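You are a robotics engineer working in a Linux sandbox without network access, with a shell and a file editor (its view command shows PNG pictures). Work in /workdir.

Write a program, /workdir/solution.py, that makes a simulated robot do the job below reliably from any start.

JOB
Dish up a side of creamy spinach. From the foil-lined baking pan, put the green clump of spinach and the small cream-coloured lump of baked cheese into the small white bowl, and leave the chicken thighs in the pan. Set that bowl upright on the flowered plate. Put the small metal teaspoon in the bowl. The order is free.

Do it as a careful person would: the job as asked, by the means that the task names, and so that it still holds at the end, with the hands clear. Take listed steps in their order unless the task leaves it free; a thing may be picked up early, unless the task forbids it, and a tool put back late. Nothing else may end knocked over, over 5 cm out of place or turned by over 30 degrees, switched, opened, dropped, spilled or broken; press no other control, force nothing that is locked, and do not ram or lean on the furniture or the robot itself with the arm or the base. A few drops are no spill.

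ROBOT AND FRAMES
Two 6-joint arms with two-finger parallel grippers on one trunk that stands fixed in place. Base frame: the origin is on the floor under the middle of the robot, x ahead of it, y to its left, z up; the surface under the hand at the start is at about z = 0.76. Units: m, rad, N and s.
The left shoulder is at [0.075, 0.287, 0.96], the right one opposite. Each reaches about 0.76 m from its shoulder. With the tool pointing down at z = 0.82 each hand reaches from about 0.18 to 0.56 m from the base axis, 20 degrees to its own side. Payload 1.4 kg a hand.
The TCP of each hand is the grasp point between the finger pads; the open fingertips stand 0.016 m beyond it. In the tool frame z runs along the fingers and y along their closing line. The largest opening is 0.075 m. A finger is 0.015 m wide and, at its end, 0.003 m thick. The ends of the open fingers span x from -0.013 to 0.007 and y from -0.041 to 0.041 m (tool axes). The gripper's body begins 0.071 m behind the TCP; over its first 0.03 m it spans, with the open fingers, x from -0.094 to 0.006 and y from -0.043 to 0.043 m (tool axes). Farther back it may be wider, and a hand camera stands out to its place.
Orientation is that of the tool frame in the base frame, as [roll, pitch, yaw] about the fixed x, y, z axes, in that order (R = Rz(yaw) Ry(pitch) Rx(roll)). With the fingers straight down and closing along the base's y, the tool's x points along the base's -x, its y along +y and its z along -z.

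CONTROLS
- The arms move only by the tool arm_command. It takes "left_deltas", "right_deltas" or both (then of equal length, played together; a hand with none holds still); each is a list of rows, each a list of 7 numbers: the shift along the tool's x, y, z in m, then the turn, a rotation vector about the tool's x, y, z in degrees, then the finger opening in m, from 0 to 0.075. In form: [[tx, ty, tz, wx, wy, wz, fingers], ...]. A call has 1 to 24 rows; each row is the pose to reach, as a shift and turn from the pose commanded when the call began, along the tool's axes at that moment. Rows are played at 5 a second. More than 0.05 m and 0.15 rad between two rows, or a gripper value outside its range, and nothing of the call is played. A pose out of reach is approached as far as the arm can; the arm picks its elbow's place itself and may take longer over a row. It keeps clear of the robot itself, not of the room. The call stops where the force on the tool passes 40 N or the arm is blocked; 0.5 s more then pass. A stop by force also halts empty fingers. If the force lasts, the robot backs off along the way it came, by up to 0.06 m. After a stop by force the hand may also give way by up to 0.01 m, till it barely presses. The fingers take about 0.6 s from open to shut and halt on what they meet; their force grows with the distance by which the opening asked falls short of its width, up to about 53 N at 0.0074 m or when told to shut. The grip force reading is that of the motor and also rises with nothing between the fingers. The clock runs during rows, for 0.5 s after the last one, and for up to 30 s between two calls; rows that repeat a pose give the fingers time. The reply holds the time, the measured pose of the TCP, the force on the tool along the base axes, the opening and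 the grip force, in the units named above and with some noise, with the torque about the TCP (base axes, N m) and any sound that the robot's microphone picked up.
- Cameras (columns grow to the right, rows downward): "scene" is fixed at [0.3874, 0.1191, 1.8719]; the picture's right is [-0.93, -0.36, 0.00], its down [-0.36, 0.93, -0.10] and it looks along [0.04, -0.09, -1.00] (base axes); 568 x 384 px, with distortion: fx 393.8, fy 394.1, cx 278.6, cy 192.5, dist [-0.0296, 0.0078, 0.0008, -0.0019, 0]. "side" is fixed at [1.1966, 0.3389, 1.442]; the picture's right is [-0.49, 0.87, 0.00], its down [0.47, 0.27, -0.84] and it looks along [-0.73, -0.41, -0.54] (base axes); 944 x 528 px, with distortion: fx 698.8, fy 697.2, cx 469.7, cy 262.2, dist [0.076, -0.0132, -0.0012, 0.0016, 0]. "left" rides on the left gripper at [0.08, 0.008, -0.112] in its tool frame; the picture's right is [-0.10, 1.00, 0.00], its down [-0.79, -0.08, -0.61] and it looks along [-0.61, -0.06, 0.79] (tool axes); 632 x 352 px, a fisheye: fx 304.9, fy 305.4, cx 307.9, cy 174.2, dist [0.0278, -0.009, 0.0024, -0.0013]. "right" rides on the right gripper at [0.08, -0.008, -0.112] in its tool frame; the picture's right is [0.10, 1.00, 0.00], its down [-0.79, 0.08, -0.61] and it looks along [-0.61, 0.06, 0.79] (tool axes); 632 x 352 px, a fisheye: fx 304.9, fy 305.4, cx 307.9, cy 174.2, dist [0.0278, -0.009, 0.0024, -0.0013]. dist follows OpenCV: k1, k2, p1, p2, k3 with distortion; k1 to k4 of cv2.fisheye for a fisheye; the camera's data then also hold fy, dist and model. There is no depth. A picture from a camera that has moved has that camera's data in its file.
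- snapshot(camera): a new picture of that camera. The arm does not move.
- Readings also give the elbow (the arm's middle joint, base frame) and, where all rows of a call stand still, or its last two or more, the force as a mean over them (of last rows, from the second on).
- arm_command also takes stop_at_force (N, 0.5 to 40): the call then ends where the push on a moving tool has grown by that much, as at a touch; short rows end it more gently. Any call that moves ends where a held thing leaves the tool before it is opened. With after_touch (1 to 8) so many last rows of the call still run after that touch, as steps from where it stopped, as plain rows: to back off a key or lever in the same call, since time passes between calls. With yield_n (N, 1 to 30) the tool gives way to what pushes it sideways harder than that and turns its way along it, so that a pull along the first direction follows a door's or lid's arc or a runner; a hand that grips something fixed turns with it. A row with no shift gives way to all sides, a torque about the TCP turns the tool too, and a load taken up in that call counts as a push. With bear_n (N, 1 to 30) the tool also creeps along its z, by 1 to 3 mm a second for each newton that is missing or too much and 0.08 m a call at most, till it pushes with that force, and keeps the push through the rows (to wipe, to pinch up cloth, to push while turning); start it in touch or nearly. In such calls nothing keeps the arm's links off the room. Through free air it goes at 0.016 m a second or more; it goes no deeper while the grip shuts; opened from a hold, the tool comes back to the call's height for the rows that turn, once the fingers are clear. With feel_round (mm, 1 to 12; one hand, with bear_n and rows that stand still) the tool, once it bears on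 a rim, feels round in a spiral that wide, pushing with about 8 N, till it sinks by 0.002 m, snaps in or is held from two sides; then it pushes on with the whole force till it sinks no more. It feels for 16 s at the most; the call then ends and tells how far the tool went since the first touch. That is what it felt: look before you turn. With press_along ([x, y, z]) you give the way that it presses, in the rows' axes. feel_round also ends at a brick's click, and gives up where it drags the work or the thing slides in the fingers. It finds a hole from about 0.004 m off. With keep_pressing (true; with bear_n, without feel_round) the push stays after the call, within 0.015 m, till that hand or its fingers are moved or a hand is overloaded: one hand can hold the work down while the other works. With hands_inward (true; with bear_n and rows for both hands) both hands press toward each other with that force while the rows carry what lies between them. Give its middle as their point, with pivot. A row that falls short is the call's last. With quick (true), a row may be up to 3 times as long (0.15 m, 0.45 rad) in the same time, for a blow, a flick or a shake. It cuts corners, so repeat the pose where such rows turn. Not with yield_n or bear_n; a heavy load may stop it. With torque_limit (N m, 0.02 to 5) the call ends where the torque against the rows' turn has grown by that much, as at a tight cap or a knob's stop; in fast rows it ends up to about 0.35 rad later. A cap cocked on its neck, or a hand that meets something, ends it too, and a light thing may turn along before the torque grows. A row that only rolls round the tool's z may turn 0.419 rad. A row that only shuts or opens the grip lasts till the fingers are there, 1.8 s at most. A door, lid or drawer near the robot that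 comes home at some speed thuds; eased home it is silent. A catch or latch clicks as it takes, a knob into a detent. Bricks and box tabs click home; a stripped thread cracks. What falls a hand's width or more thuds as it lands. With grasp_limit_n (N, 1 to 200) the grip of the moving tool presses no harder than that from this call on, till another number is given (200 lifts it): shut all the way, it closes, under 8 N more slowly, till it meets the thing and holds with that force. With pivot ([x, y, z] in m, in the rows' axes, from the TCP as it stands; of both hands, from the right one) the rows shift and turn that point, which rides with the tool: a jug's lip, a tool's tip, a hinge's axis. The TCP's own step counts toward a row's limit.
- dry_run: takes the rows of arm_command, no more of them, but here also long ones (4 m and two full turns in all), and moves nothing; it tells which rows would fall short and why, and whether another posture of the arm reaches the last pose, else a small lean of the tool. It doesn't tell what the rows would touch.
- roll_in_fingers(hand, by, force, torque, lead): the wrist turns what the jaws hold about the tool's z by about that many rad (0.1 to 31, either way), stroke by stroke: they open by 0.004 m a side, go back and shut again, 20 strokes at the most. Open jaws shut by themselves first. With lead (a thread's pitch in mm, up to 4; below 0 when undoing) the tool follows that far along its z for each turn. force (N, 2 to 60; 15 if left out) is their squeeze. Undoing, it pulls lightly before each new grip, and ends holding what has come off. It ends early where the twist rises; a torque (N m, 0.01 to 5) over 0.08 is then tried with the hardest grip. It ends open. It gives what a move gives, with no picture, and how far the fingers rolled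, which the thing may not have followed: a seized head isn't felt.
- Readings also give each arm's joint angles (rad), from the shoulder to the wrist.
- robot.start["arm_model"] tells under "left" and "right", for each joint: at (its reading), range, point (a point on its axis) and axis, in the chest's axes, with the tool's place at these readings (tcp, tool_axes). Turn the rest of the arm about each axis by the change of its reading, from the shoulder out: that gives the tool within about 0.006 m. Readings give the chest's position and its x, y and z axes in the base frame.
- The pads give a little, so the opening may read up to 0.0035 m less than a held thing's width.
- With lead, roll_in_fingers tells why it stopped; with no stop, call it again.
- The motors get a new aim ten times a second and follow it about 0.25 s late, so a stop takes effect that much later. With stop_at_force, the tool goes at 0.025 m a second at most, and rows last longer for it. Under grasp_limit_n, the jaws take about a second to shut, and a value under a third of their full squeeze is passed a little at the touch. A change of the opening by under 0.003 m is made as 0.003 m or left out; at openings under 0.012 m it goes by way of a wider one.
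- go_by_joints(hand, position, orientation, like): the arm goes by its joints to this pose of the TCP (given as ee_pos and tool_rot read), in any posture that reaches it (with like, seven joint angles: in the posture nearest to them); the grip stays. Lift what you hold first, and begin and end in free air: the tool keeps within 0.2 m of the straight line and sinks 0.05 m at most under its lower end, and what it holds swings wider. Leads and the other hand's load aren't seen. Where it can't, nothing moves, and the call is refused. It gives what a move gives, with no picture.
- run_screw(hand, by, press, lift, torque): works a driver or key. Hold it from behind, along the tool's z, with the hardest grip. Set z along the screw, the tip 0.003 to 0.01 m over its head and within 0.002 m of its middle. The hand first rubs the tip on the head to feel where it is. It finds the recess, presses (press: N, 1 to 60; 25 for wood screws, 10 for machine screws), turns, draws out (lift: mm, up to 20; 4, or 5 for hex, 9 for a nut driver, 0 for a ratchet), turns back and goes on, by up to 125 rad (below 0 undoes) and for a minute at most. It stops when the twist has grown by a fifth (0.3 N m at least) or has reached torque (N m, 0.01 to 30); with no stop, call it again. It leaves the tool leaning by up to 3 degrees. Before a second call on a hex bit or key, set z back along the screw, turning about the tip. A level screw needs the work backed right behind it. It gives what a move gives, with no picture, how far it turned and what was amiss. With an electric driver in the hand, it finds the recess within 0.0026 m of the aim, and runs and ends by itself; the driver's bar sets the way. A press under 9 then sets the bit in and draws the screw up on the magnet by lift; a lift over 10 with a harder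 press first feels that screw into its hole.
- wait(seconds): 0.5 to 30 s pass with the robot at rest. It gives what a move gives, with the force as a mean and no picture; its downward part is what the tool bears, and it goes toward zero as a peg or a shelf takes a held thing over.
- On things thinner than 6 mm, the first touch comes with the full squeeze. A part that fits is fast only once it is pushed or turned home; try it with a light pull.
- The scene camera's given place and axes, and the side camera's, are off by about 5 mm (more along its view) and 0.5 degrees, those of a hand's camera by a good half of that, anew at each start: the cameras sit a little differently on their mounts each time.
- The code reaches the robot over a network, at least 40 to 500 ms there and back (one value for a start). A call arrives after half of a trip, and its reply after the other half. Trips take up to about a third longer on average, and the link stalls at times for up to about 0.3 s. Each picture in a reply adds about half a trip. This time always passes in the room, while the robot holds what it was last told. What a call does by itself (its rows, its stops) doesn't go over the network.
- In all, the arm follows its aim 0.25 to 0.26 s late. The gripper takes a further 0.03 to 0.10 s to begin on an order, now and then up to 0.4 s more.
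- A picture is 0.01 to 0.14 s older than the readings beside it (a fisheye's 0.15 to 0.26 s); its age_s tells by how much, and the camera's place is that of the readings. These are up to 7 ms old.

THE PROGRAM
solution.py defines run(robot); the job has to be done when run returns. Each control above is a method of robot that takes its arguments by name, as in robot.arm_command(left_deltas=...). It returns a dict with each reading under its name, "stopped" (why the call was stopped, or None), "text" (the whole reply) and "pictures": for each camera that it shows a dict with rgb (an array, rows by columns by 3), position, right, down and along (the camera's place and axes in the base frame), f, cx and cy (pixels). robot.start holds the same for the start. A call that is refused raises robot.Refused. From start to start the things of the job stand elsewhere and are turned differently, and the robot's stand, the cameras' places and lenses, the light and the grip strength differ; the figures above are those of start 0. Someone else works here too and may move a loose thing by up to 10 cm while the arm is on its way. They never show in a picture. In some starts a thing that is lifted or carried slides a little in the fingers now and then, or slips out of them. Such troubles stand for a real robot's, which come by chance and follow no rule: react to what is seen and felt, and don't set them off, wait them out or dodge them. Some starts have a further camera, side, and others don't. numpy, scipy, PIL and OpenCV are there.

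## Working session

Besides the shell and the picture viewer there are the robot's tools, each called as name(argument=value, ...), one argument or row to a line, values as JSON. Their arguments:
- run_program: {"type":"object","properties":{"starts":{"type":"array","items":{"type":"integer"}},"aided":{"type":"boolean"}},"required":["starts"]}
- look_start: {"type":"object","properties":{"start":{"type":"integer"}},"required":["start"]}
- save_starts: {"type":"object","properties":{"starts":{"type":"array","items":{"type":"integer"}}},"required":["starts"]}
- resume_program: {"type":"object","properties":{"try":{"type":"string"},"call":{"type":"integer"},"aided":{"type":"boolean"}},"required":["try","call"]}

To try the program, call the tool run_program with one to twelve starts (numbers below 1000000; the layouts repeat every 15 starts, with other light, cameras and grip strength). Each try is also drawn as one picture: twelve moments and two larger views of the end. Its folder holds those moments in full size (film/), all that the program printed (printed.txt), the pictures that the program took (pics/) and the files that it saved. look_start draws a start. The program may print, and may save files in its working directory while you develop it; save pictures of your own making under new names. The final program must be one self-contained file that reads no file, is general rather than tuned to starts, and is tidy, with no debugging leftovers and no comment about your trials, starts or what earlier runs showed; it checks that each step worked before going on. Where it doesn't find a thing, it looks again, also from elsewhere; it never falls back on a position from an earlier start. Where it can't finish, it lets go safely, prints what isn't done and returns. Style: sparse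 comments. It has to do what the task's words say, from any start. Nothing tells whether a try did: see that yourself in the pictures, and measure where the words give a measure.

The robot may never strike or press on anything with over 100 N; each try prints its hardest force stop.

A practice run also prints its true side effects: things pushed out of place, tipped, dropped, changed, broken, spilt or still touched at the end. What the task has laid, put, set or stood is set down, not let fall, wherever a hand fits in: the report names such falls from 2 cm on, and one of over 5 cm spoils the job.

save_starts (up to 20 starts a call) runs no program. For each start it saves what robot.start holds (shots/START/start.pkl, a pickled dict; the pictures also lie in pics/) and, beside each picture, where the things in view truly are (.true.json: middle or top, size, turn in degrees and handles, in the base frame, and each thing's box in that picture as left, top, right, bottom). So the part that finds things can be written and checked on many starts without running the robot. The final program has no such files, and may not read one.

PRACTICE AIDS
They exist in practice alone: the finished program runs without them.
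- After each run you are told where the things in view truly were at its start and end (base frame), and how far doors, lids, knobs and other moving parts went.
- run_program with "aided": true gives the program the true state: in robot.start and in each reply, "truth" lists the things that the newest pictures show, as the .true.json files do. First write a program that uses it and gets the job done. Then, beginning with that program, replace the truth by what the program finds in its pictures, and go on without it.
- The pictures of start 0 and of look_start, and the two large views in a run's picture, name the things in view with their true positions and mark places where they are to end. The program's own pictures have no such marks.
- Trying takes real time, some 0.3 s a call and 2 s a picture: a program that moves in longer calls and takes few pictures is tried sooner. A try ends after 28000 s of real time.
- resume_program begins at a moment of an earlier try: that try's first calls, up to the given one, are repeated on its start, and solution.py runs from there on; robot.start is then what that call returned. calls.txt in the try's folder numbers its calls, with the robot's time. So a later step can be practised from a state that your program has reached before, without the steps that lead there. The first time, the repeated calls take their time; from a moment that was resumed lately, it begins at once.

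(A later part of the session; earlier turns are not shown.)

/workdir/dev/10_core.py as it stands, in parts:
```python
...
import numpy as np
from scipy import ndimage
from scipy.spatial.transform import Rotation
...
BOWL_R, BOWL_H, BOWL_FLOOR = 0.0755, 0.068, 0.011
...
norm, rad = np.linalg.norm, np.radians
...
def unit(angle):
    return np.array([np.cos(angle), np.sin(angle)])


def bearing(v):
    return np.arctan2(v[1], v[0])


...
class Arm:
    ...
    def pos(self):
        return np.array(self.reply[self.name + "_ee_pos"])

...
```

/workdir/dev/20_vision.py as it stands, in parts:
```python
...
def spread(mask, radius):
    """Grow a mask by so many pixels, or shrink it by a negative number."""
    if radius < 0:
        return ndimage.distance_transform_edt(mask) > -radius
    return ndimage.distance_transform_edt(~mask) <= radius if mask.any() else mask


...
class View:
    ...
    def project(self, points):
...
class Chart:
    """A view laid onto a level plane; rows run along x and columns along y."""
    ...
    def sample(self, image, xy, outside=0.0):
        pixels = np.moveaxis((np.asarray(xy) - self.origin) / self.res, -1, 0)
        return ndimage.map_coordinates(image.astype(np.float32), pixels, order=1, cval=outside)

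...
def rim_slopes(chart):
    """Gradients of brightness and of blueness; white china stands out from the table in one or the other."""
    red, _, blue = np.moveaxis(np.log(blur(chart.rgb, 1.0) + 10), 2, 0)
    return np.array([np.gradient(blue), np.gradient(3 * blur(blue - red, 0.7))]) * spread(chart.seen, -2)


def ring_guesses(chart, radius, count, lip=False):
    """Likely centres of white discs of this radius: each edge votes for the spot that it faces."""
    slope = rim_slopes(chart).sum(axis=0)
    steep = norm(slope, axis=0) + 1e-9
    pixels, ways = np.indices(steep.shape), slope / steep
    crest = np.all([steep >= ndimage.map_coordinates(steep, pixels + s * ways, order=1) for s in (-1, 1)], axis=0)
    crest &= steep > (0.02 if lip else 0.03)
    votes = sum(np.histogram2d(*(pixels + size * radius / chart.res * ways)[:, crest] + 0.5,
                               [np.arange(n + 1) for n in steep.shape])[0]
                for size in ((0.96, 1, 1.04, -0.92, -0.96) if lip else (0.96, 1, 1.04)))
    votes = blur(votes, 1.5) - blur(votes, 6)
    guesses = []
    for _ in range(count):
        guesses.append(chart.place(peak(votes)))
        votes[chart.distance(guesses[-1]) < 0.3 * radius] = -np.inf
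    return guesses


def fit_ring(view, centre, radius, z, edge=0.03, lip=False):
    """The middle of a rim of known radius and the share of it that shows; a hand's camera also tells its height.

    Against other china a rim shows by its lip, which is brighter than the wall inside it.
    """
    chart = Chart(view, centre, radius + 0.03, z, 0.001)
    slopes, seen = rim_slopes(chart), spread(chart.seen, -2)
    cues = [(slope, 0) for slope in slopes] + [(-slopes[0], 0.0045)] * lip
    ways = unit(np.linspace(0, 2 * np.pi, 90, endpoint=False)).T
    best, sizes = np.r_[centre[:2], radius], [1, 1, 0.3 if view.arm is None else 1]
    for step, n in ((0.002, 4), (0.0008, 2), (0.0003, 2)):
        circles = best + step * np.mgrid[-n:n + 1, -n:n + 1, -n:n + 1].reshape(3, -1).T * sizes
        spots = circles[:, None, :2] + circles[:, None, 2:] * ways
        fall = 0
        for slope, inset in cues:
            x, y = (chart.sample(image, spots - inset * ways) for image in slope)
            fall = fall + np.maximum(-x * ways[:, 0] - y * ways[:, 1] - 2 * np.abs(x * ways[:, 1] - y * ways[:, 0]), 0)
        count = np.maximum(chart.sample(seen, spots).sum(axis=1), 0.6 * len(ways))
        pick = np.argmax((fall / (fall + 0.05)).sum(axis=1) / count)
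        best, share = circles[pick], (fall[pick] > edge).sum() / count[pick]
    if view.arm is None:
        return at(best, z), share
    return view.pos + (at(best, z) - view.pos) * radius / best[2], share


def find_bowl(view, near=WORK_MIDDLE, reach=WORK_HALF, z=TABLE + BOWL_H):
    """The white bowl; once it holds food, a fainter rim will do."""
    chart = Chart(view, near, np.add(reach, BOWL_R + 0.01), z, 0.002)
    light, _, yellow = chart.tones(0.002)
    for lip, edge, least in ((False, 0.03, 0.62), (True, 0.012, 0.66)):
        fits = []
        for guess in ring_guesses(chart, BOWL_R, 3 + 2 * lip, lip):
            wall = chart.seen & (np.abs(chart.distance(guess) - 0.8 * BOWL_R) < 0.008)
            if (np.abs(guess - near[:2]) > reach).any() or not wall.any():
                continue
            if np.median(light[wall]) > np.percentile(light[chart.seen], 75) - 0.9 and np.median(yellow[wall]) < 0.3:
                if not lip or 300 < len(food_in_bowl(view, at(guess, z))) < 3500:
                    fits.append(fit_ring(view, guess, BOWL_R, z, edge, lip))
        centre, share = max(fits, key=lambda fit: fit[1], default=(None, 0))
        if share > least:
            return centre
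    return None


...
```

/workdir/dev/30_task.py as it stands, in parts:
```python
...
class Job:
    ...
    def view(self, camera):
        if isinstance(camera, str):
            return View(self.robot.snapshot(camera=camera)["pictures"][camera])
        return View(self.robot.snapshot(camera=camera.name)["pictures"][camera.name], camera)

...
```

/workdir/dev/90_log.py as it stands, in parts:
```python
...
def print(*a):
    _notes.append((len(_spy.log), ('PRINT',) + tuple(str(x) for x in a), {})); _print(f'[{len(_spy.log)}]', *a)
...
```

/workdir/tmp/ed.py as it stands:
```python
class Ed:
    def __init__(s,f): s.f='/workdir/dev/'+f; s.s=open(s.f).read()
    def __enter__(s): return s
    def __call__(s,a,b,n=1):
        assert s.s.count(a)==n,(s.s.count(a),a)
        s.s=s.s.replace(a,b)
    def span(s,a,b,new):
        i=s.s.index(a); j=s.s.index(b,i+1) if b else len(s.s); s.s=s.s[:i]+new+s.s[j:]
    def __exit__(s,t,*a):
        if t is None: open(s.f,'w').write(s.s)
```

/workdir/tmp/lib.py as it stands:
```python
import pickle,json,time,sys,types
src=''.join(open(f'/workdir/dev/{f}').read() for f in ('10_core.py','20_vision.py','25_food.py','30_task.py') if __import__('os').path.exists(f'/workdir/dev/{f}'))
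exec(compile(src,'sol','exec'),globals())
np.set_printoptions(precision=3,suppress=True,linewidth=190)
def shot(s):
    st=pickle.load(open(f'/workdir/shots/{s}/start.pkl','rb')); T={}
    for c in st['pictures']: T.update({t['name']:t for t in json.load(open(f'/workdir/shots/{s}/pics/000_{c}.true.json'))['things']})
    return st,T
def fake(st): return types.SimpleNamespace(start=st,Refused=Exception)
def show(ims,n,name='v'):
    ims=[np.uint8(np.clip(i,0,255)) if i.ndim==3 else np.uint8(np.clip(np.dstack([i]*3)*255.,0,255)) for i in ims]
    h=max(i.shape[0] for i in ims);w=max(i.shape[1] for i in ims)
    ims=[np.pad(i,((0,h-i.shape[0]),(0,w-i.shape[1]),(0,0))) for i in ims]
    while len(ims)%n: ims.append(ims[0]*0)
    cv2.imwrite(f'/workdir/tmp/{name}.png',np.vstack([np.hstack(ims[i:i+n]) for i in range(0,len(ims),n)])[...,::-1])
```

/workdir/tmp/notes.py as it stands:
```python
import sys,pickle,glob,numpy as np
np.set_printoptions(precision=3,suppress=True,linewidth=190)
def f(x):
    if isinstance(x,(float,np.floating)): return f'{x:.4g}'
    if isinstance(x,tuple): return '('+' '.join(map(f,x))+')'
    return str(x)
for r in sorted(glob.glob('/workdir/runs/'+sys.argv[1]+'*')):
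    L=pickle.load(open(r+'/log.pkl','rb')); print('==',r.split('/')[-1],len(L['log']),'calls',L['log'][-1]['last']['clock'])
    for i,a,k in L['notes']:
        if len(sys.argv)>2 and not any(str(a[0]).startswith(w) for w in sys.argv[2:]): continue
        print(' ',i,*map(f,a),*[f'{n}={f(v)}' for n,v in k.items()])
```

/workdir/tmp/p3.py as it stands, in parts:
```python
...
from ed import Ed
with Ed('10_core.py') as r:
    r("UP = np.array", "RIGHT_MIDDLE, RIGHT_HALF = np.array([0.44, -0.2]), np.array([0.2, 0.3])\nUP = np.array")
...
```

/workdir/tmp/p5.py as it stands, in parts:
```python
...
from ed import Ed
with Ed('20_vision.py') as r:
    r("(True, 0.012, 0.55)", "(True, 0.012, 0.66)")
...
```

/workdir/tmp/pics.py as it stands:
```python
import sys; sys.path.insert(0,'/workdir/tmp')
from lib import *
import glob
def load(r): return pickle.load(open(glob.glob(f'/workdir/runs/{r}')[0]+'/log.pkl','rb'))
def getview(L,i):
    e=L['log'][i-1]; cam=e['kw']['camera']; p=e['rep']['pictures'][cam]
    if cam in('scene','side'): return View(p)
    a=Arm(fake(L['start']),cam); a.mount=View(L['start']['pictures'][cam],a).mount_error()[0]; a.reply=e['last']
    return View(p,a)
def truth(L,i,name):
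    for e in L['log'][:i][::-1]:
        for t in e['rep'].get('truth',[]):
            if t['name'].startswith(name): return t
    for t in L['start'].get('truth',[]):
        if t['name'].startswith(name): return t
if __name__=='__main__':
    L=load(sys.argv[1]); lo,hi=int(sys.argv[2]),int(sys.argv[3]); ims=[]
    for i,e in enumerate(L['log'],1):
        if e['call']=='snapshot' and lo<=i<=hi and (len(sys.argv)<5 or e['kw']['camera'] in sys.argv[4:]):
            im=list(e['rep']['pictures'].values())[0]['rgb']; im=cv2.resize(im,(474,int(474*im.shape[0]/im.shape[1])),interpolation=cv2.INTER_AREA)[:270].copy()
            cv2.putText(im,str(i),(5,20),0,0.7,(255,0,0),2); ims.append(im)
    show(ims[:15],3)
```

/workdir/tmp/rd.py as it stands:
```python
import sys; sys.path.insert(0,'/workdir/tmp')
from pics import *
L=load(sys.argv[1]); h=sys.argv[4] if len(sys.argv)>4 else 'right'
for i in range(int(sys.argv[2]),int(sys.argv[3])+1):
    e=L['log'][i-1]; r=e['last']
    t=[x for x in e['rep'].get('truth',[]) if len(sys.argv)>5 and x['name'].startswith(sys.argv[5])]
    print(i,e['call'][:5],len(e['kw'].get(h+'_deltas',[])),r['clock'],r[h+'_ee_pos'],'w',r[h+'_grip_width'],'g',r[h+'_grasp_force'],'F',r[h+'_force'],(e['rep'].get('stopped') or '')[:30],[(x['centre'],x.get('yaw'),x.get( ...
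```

View /workdir/tmp/v.png

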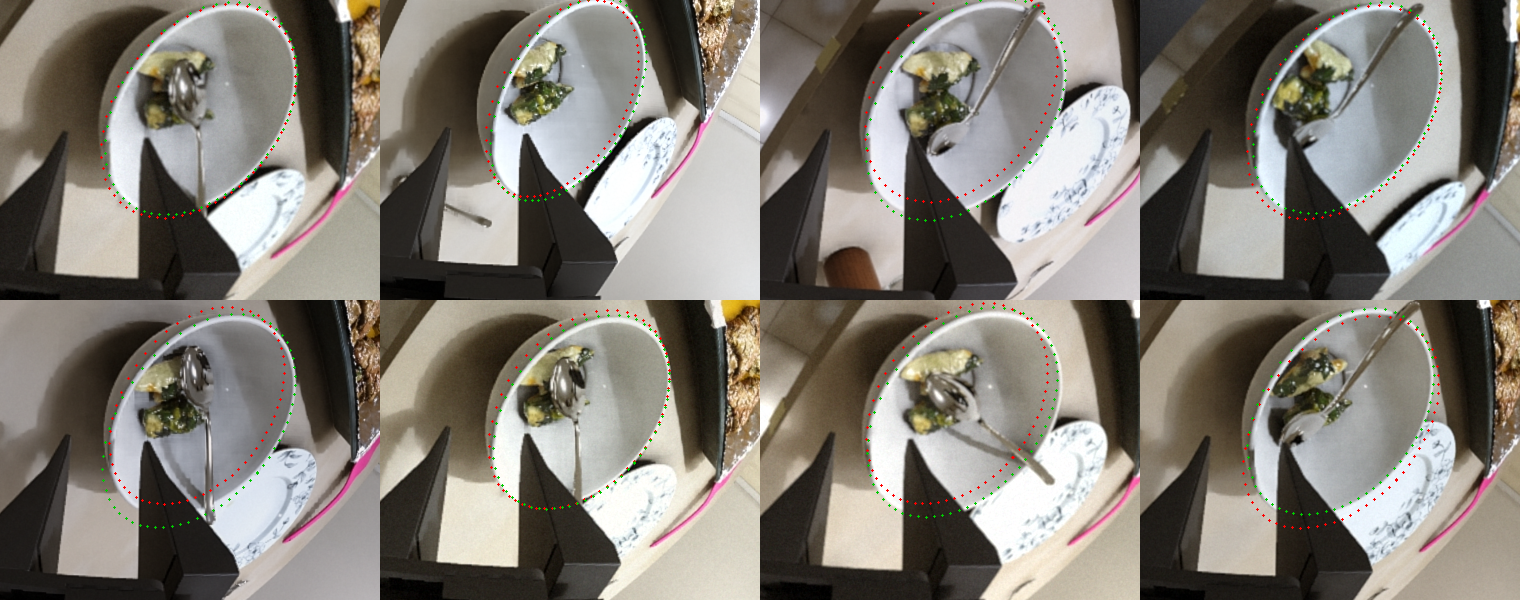

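```bash
cd /workdir; cat > tmp/p6.py <<'EOF'
import sys; sys.path.insert(0,'tmp')
from ed import Ed
with Ed('20_vision.py') as r:
    r("def find_bowl(", '''def fit_rim(view, bowl):
    """The bowl's rim as a hand sees it, askew by the error of its readings: middle, slope and the share that shows."""
    chart = Chart(view, bowl, BOWL_R + 0.045, bowl[2], 0.001)
    angles = np.linspace(0, 2 * np.pi, 90, endpoint=False)
    ways, radii = unit(angles).T, BOWL_R + 0.0005 * np.arange(-70, 71)
    spots = bowl[:2] + radii[:, None, None] * ways
    fall = sum(outward_fall(chart, slope, spots, ways) for slope in rim_slopes(chart))
    seen = chart.sample(spread(chart.seen, -2), spots)
    waves = np.vstack([np.ones(90), unit(angles), unit(2 * angles)])
    shape, grid, round_ = np.zeros(5), np.mgrid[(slice(-2, 3),) * 5].reshape(5, -1).T, np.arange(90)
    for step, soft in ((8, 6), (5, 4), (3, 2), (1.5, 1), (0.7, 0.5)):
        strength = ndimage.gaussian_filter1d(fall / (fall + 0.05), soft, axis=0)
        shapes = shape + step * grid * [1, 1, 1, 0.5, 0.5]
        rows = np.clip(np.int32(70.5 + shapes @ waves), 0, 140)
        pick = strength[rows, round_].sum(axis=1).argmax()
        shape, rim = shapes[pick], (rows[pick], round_)
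    shown = fall[rim] > 0.03

    def misfit(pose):
        ring = pose[:3] + BOWL_R * np.c_[ways, ways @ pose[3:]] - view.pos
        xy = view.pos[:2] + ring[:, :2] * (bowl[2] - view.pos[2]) / ring[:, 2:] - bowl[:2]
        wanted = np.interp(bearing(xy.T), angles, radii[rim[0]], period=2 * np.pi)
        return np.r_[(norm(xy, axis=1) - wanted) * (shown + 0.1) / 0.002, pose[3:] / 0.05, (pose[2] - bowl[2]) / 0.02]

    pose = optimize.least_squares(misfit, np.r_[bowl, 0, 0]).x
    return pose[:3], pose[3:], shown.sum() / max(seen[rim].sum(), 50)


def find_bowl(''')
    r("def ring_guesses(", '''def outward_fall(chart, slope, spots, ways):
    """How steeply a tone falls straight outward at spots on a ring."""
    x, y = (chart.sample(image, spots) for image in slope)
    return np.maximum(-x * ways[:, 0] - y * ways[:, 1] - 2 * np.abs(x * ways[:, 1] - y * ways[:, 0]), 0)


def ring_guesses(''')
    r.span("        fall = 0\n        for slope, inset in cues:", "        count = np.maximum", "        fall = sum(outward_fall(chart, slope, spots - inset * ways, ways) for slope, inset in cues)\n")
with Ed('10_core.py') as r:
    r("from scipy import ndimage", "from scipy import ndimage, optimize")
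EOF
python3 tmp/p6.py; cat > tmp/e14.py <<'EOF'
import sys; sys.path.insert(0,'/workdir/tmp')
from pics import *
ims=[]
for r in sorted(sum([glob.glob('/workdir/runs/'+p+'*') for p in sys.argv[1:]],[])):
    L=load(r.split('/')[-1]); N=L['notes']
    js=[j for j,(i,a,k) in enumerate(N) if a[0]=='width' and a[1]=='bowl' or a[0]=='bowl width']
    if not js: continue
    j=js[0]; i0,b=[(i,a[2]) for i,a,k in N[:j] if a[0]=='bowl'][-1]
    cs=[i for i,a,k in N[:j] if a[0]=='confirm']
    tb=np.array(truth(L,cs[-2],'small bowl')['centre'])+[0,0,.034]; out=[]
    for i in [i0]+cs[-2:]:
        v=getview(L,i); t0=time.time(); b,s,sh=fit_rim(v,b); out.append(f'{np.round((b-tb)*1e3)} {np.round(np.degrees(s))} {sh:.2f}')
    low=[]
    for i in cs[:-2]:
        b1=[a[2] for ii,a,k in N if a[0]=='bowl' and ii<i][-1]; v1=getview(L,i)
        low.append(f'{fit_rim(v1,b1)[2]:.2f}/{fit_rim(v1,b1+[.04,0,0])[2]:.2f}/{fit_rim(v1,b1+[0,.04,0])[2]:.2f}')
    print(r[-10:],*out,*low,f'{time.time()-t0:.1f}')
    im=v.rgb.copy(); w=unit(np.linspace(0,6.28,60)).T
    for u in v.project(b+BOWL_R*np.c_[w,w@s]): cv2.circle(im,tuple(np.int32(u)),1,(0,200,0),-1)
    ims.append(im[:240,220:560])
show(ims,4)
EOF
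python3 tmp/e14.py 013 008
```

```text
008_start0 [-1.  1.  1.] [-1.  2.] 0.92 [ 1.  3. -2.] [-0.  1.] 0.98 [ 1.  5. -1.] [-0.  0.] 1.00 1.00/0.18/0.14 0.95/0.17/0.19 0.51/0.36/0.29 1.0
008_start7 [ 0.  5. -1.] [-0.  2.] 1.01 [2. 6. 1.] [2. 0.] 1.00 [1. 8. 1.] [2. 0.] 1.00 0.69/0.18/0.46 0.81/0.30/0.36 0.9
013_start1 [4. 8. 3.] [1. 1.] 0.87 [ 6.  3. 11.] [2. 2.] 0.81 [ 7.  1. 10.] [2. 3.] 0.78 1.00/0.10/0.25 0.88/0.24/0.34 0.97/0.14/0.18 1.1
013_start2 [ 0. -0. -2.] [-0. -0.] 0.87 [ 2.  1. -4.] [-1. -0.] 0.97 [ 2.  3. -5.] [-0. -0.] 0.93 1.02/0.12/0.18 0.94/0.26/0.28 0.90/0.10/0.23 1.0
013_start3 [-0. 13.  1.] [2. 2.] 0.95 [-1. 11. 13.] [3. 3.] 0.83 [-3. 11. 15.] [3. 1.] 0.81 1.00/0.16/0.30 1.00/0.06/0.40 0.57/0.38/0.27 0.7
013_start4 [-1. -1.  1.] [-1.  2.] 0.93 [ 3. -2. -1.] [-1.  2.] 0.95 [ 2. -1. -2.] [-1.  2.] 0.89 1.00/0.32/0.10 1.00/0.22/0.14 0.92/0.26/0.12 1.0
013_start5 [ 0. 13. -1.] [1. 4.] 0.99 [ 0. 13. 10.] [3. 3.] 0.80 [-0. 12. 11.] [4. 1.] 0.77 0.99/0.26/0.10 1.00/0.22/0.16 0.74/0.42/0.30 0.9
013_start8 [ 1. -3. -3.] [-1. -1.] 0.87 [ 4. -0. -2.] [10. -1.] 0.60 [ 3.  2. -4.] [ 6. -4.] 0.61 0.92/0.14/0.26 1.02/0.08/0.51 0.69/0.12/0.33 0.9
```

View /workdir/tmp/v.png

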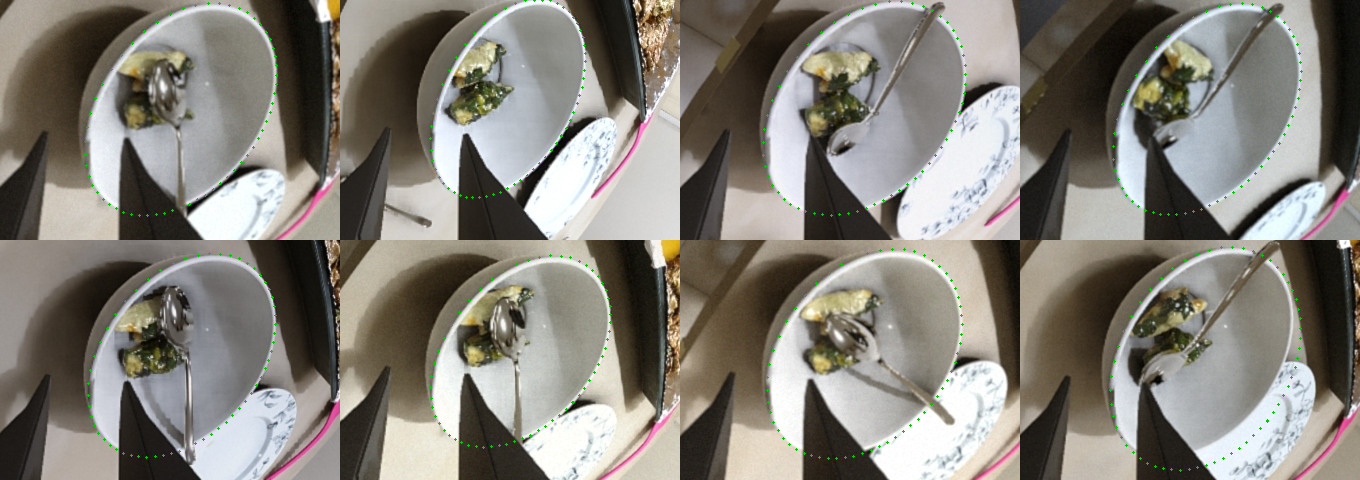

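```bash
cd /workdir; cat > tmp/p7.py <<'EOF'
import sys; sys.path.insert(0,'tmp')
from ed import Ed
with Ed('20_vision.py') as r:
    r("    fall = sum(outward_fall(chart, slope, spots, ways) for slope in rim_slopes(chart))\n",
      "    light, blue = rim_slopes(chart)\n    cues = [(light, 0), (blue, 0), (-light, 0.0035)]\n    fall = sum(outward_fall(chart, slope, spots - inset * ways, ways) for slope, inset in cues)\n")
EOF
python3 tmp/p7.py; python3 tmp/e14.py 013 008 | cut -c1-170; cat > tmp/e15.py <<'EOF'
import sys; sys.path.insert(0,'/workdir/tmp')
from pics import *
for r in sorted(sum([glob.glob('/workdir/runs/'+p+'*') for p in sys.argv[1:]],[])):
    L=load(r.split('/')[-1]); out=[]
    for i,a,k in L['notes']:
        if a[0] in('plate','down','unloaded'):
            t=truth(L,i,'small bowl'); out.append(f"{a[0]} dz{(a[3] if a[0]=='plate' else a[1])[2]*1e3:.0f} z{t['centre'][2]} t{t['tilt']} w{L['log'][i-1]['last']['right_grip_width']}")
    print(r[-10:],*out,sep=' | ')
EOF
python3 tmp/e15.py 013 008; python3 - <<'EOF'
import sys; sys.path.insert(0,'/workdir/tmp')
from pics import *
ims=[]
for r in sorted(glob.glob('/workdir/runs/013*'))+sorted(glob.glob('/workdir/runs/008*')):
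    L=load(r.split('/')[-1]); N=L['notes']
    for j,(i,a,k) in enumerate(N):
        if a[0]=='grip' and a[1]=='spinach':
            i2,a2,_=N[j+1]; v=getview(L,i2+1); im=cv2.resize(v.rgb[40:220,210:410],None,fx=1.5,fy=1.5)
            cv2.putText(im,f'{r[-7:]} {a[3]:.0f} {a[4]*1e3:.0f} {a2[1]:.3f}',(2,14),0,.5,(255,255,255),2); ims.append(im)
show(ims,6)
EOF
```

```text
008_start0 [-1.  1.  1.] [-1.  2.] 0.92 [ 1.  3. -2.] [-0.  0.] 1.05 [ 1.  5. -2.] [-0. -0.] 1.01 1.00/0.17/0.16 1.00/0.28/0.20 0.88/0.41/0.28 1.0
008_start7 [ 1.  5. -1.] [-1.  2.] 1.04 [2. 6. 1.] [1. 0.] 1.07 [1. 7. 1.] [2. 0.] 1.09 1.02/0.32/0.58 1.02/0.30/0.54 0.7
013_start1 [4. 8. 3.] [1. 1.] 1.03 [ 6.  2. 12.] [2. 2.] 0.98 [ 7.  1. 11.] [2. 2.] 1.05 1.12/0.22/0.17 1.00/0.30/0.40 1.00/0.21/0.16 1.0
013_start2 [ 1.  0. -2.] [-1. -2.] 0.91 [ 2.  1. -5.] [-1.  0.] 1.04 [ 2.  3. -5.] [-1. -0.] 0.96 1.02/0.19/0.24 0.99/0.28/0.24 0.95/0.18/0.13 1.0
013_start3 [-0. 13.  1.] [3. 1.] 0.95 [-2. 11. 15.] [2. 2.] 0.97 [-2. 11. 14.] [3. 2.] 0.99 1.02/0.30/0.34 1.00/0.32/0.44 1.03/0.38/0.33 1.0
013_start4 [-1. -1.  1.] [-2.  1.] 0.94 [ 3. -2. -1.] [-1.  2.] 1.00 [ 3. -2. -3.] [-1.  2.] 0.99 1.00/0.46/0.18 1.00/0.25/0.10 0.93/0.38/0.30 1.0
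013_start5 [ 0. 13. -3.] [1. 3.] 1.08 [ 1. 13.  9.] [3. 3.] 0.91 [ 0. 12.  9.] [3. 3.] 0.98 0.98/0.32/0.10 1.00/0.22/0.20 0.99/0.48/0.33 0.9
013_start8 [ 0. -3. -3.] [-0. -1.] 0.97 [  2.  -1. -11.] [-1. -2.] 0.99 [  3.   3. -11.] [ 0. -2.] 0.96 1.01/0.15/0.26 1.09/0.20/0.46 0.95/0.21/0.38 1.0
008_start0 | plate dz27 z0.831 t4 w0.0126 | down dz-0 z0.804 t3 w0.0126 | unloaded dz-3 z0.802 t3 w0.0126
08_start11
008_start7 | plate dz32 z0.848 t15 w0.0115 | down dz2 z0.818 t14 w0.0115 | unloaded dz-9 z0.806 t12 w0.0115
013_start1 | plate dz24 z0.829 t2 w0.0115 | down dz-0 z0.805 t2 w0.0115 | unloaded dz-5 z0.801 t2 w0.0115
013_start2 | plate dz17 z0.818 t6 w0.0132 | plate dz23 z0.836 t11 w0.0132 | down dz-4 z0.809 t11 w0.0132 | unloaded dz-8 z0.805 t10 w0.0132
013_start3 | plate dz19 z0.824 t5 w0.0047 | down dz-3 z0.803 t5 w0.0047 | unloaded dz-5 z0.803 t5 w0.0044
013_start4 | plate dz28 z0.833 t4 w0.0128 | down dz2 z0.807 t4 w0.0128 | unloaded dz-3 z0.802 t3 w0.0128
013_start5 | plate dz28 z0.831 t2 w0.0123 | down dz1 z0.805 t2 w0.0123 | unloaded dz-4 z0.801 t1 w0.0123
013_start8 | plate dz26 z0.828 t10 w0.014 | plate dz25 z0.83 t10 w0.014 | down dz0 z0.807 t10 w0.014 | unloaded dz-2 z0.805 t10 w0.014
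```

View /workdir/tmp/v.png

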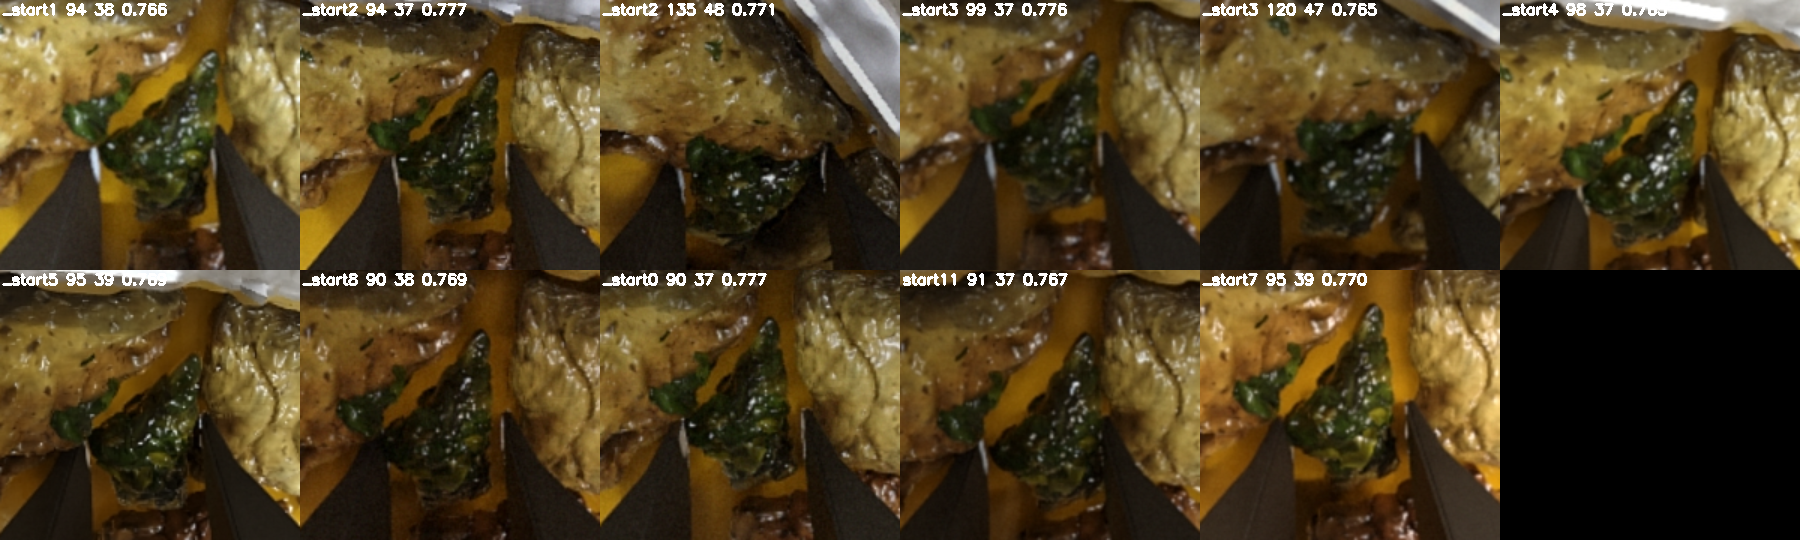

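```bash
cd /workdir; python3 tmp/rd.py 013_start2 136 144 right small | cut -c1-170; python3 tmp/rd.py 013_start8 111 119 right small | cut -c1-170; python3 tmp/notes.py 013 weigh | cut -c1-80 | head -20
```

```text
136 arm_c 3 269.7 [0.2422, -0.137, 0.8036] w 0.0134 g 37.8 F [1.2, 0.3, 1.0]  [([0.299, -0.101, 0.795], -179.0, 2)] []
137 arm_c 3 271.1 [0.2422, -0.137, 0.8036] w 0.0134 g 37.9 F [2.2, 1.4, -0.7]  [([0.299, -0.101, 0.795], -179.0, 2)] []
138 arm_c 4 272.7 [0.2423, -0.1367, 0.8047] w 0.0134 g 36.4 F [-3.1, -2.7, -0.1]  [([0.299, -0.102, 0.795], -180.0, 2)] []
139 arm_c 6 275.2 [0.244, -0.1357, 0.8353] w 0.0185 g 37.1 F [-0.2, -1.9, -2.6]  [([0.292, -0.104, 0.803], -179.0, 17)] []
140 arm_c 4 276.7 [0.2433, -0.1361, 0.8351] w 0.0185 g 37.3 F [0.3, -0.1, -2.9]  [([0.291, -0.104, 0.803], -179.0, 17)] []
141 arm_c 24 282.8 [0.5368, -0.1238, 0.8354] w 0.0132 g 35.6 F [-14.4, -2.3, 0.5]  [([0.596, -0.102, 0.82], 166.0, 11)] []
142 arm_c 7 284.9 [0.6308, -0.1332, 0.8312] w 0.0132 g 35.0 F [11.4, 2.6, -4.5]  [([0.695, -0.123, 0.818], 158.0, 6)] []
143 snaps 0 284.9 [0.6308, -0.1332, 0.8312] w 0.0132 g 35.0 F [11.4, 2.6, -4.5]  [([0.695, -0.123, 0.818], 158.0, 6)] []
144 arm_c 6 287.9 [0.6791, -0.1264, 0.8373] w 0.0132 g 34.6 F [-5.8, -1.3, -4.6]  [([0.745, -0.131, 0.836], 146.0, 11)] []
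111 arm_c 3 202.9 [0.3902, -0.0504, 0.7987] w 0.0146 g 32.4 F [-1.0, -0.4, -0.3]  [([0.448, -0.021, 0.797], -108.0, 5)] []
112 arm_c 3 204.1 [0.3903, -0.0504, 0.7988] w 0.0146 g 31.7 F [0.2, -0.8, -0.8]  [([0.448, -0.021, 0.797], -108.0, 5)] []
113 arm_c 4 205.5 [0.3917, -0.0494, 0.8006] w 0.0144 g 30.1 F [-2.4, -1.2, -2.4]  [([0.449, -0.021, 0.797], -109.0, 5)] []
114 arm_c 6 207.3 [0.386, -0.0539, 0.8251] w 0.0144 g 30.6 F [1.6, 1.5, -4.1]  [([0.443, -0.026, 0.819], -109.0, 6)] []
115 arm_c 4 208.7 [0.3855, -0.0544, 0.8249] w 0.0144 g 30.8 F [-2.7, -1.2, -4.8]  [([0.442, -0.026, 0.819], -109.0, 6)] []
116 arm_c 18 213.1 [0.6039, -0.0744, 0.8335] w 0.014 g 29.1 F [-4.1, -1.2, -3.2]  [([0.665, -0.062, 0.828], -121.0, 10)] []
117 snaps 0 213.1 [0.6039, -0.0744, 0.8335] w 0.014 g 29.1 F [-4.1, -1.2, -3.2]  [([0.665, -0.062, 0.828], -121.0, 10)] []
118 arm_c 5 215.4 [0.6355, -0.0856, 0.8318] w 0.014 g 29.1 F [4.5, 2.6, -4.1]  [([0.696, -0.074, 0.83], -123.0, 10)] []
119 snaps 0 215.4 [0.6355, -0.0856, 0.8318] w 0.014 g 29.1 F [4.5, 2.6, -4.1]  [([0.696, -0.074, 0.83], -123.0, 10)] []
== 013_start1 265 calls 424.1
  138 weigh 3.3 [-0.001  0.    -0.   ] 0.08285
  139 weighed 3.383 [-0.001 -0.001 -0.   ]
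== 013_start2 157 calls 307.2
  139 weigh 3.3 [-0.001  0.001 -0.   ] -0.1352
  140 weighed 3.165 [-0.001  0.001 -0.   ]
== 013_start3 152 calls 286.0
  137 weigh 3.3 [-0.004 -0.002 -0.004] -0.2118
  138 weighed 3.088 [-0.005 -0.002 -0.005]
== 013_start4 490 calls 833.3
  119 weigh 3.3 [-0.003  0.    -0.002] 0.5802
  120 weighed 3.88 [-0.003 -0.001 -0.003]
== 013_start5 417 calls 991.9
  170 weigh 3.3 [-0.001 -0.001 -0.002] 0.1208
  171 weighed 3.421 [-0.002 -0.001 -0.002]
== 013_start8 132 calls 236.4
  114 weigh 3.3 [-0.004 -0.002 -0.003] 0.1879
  115 weighed 3.488 [-0.004 -0.002 -0.003]
```

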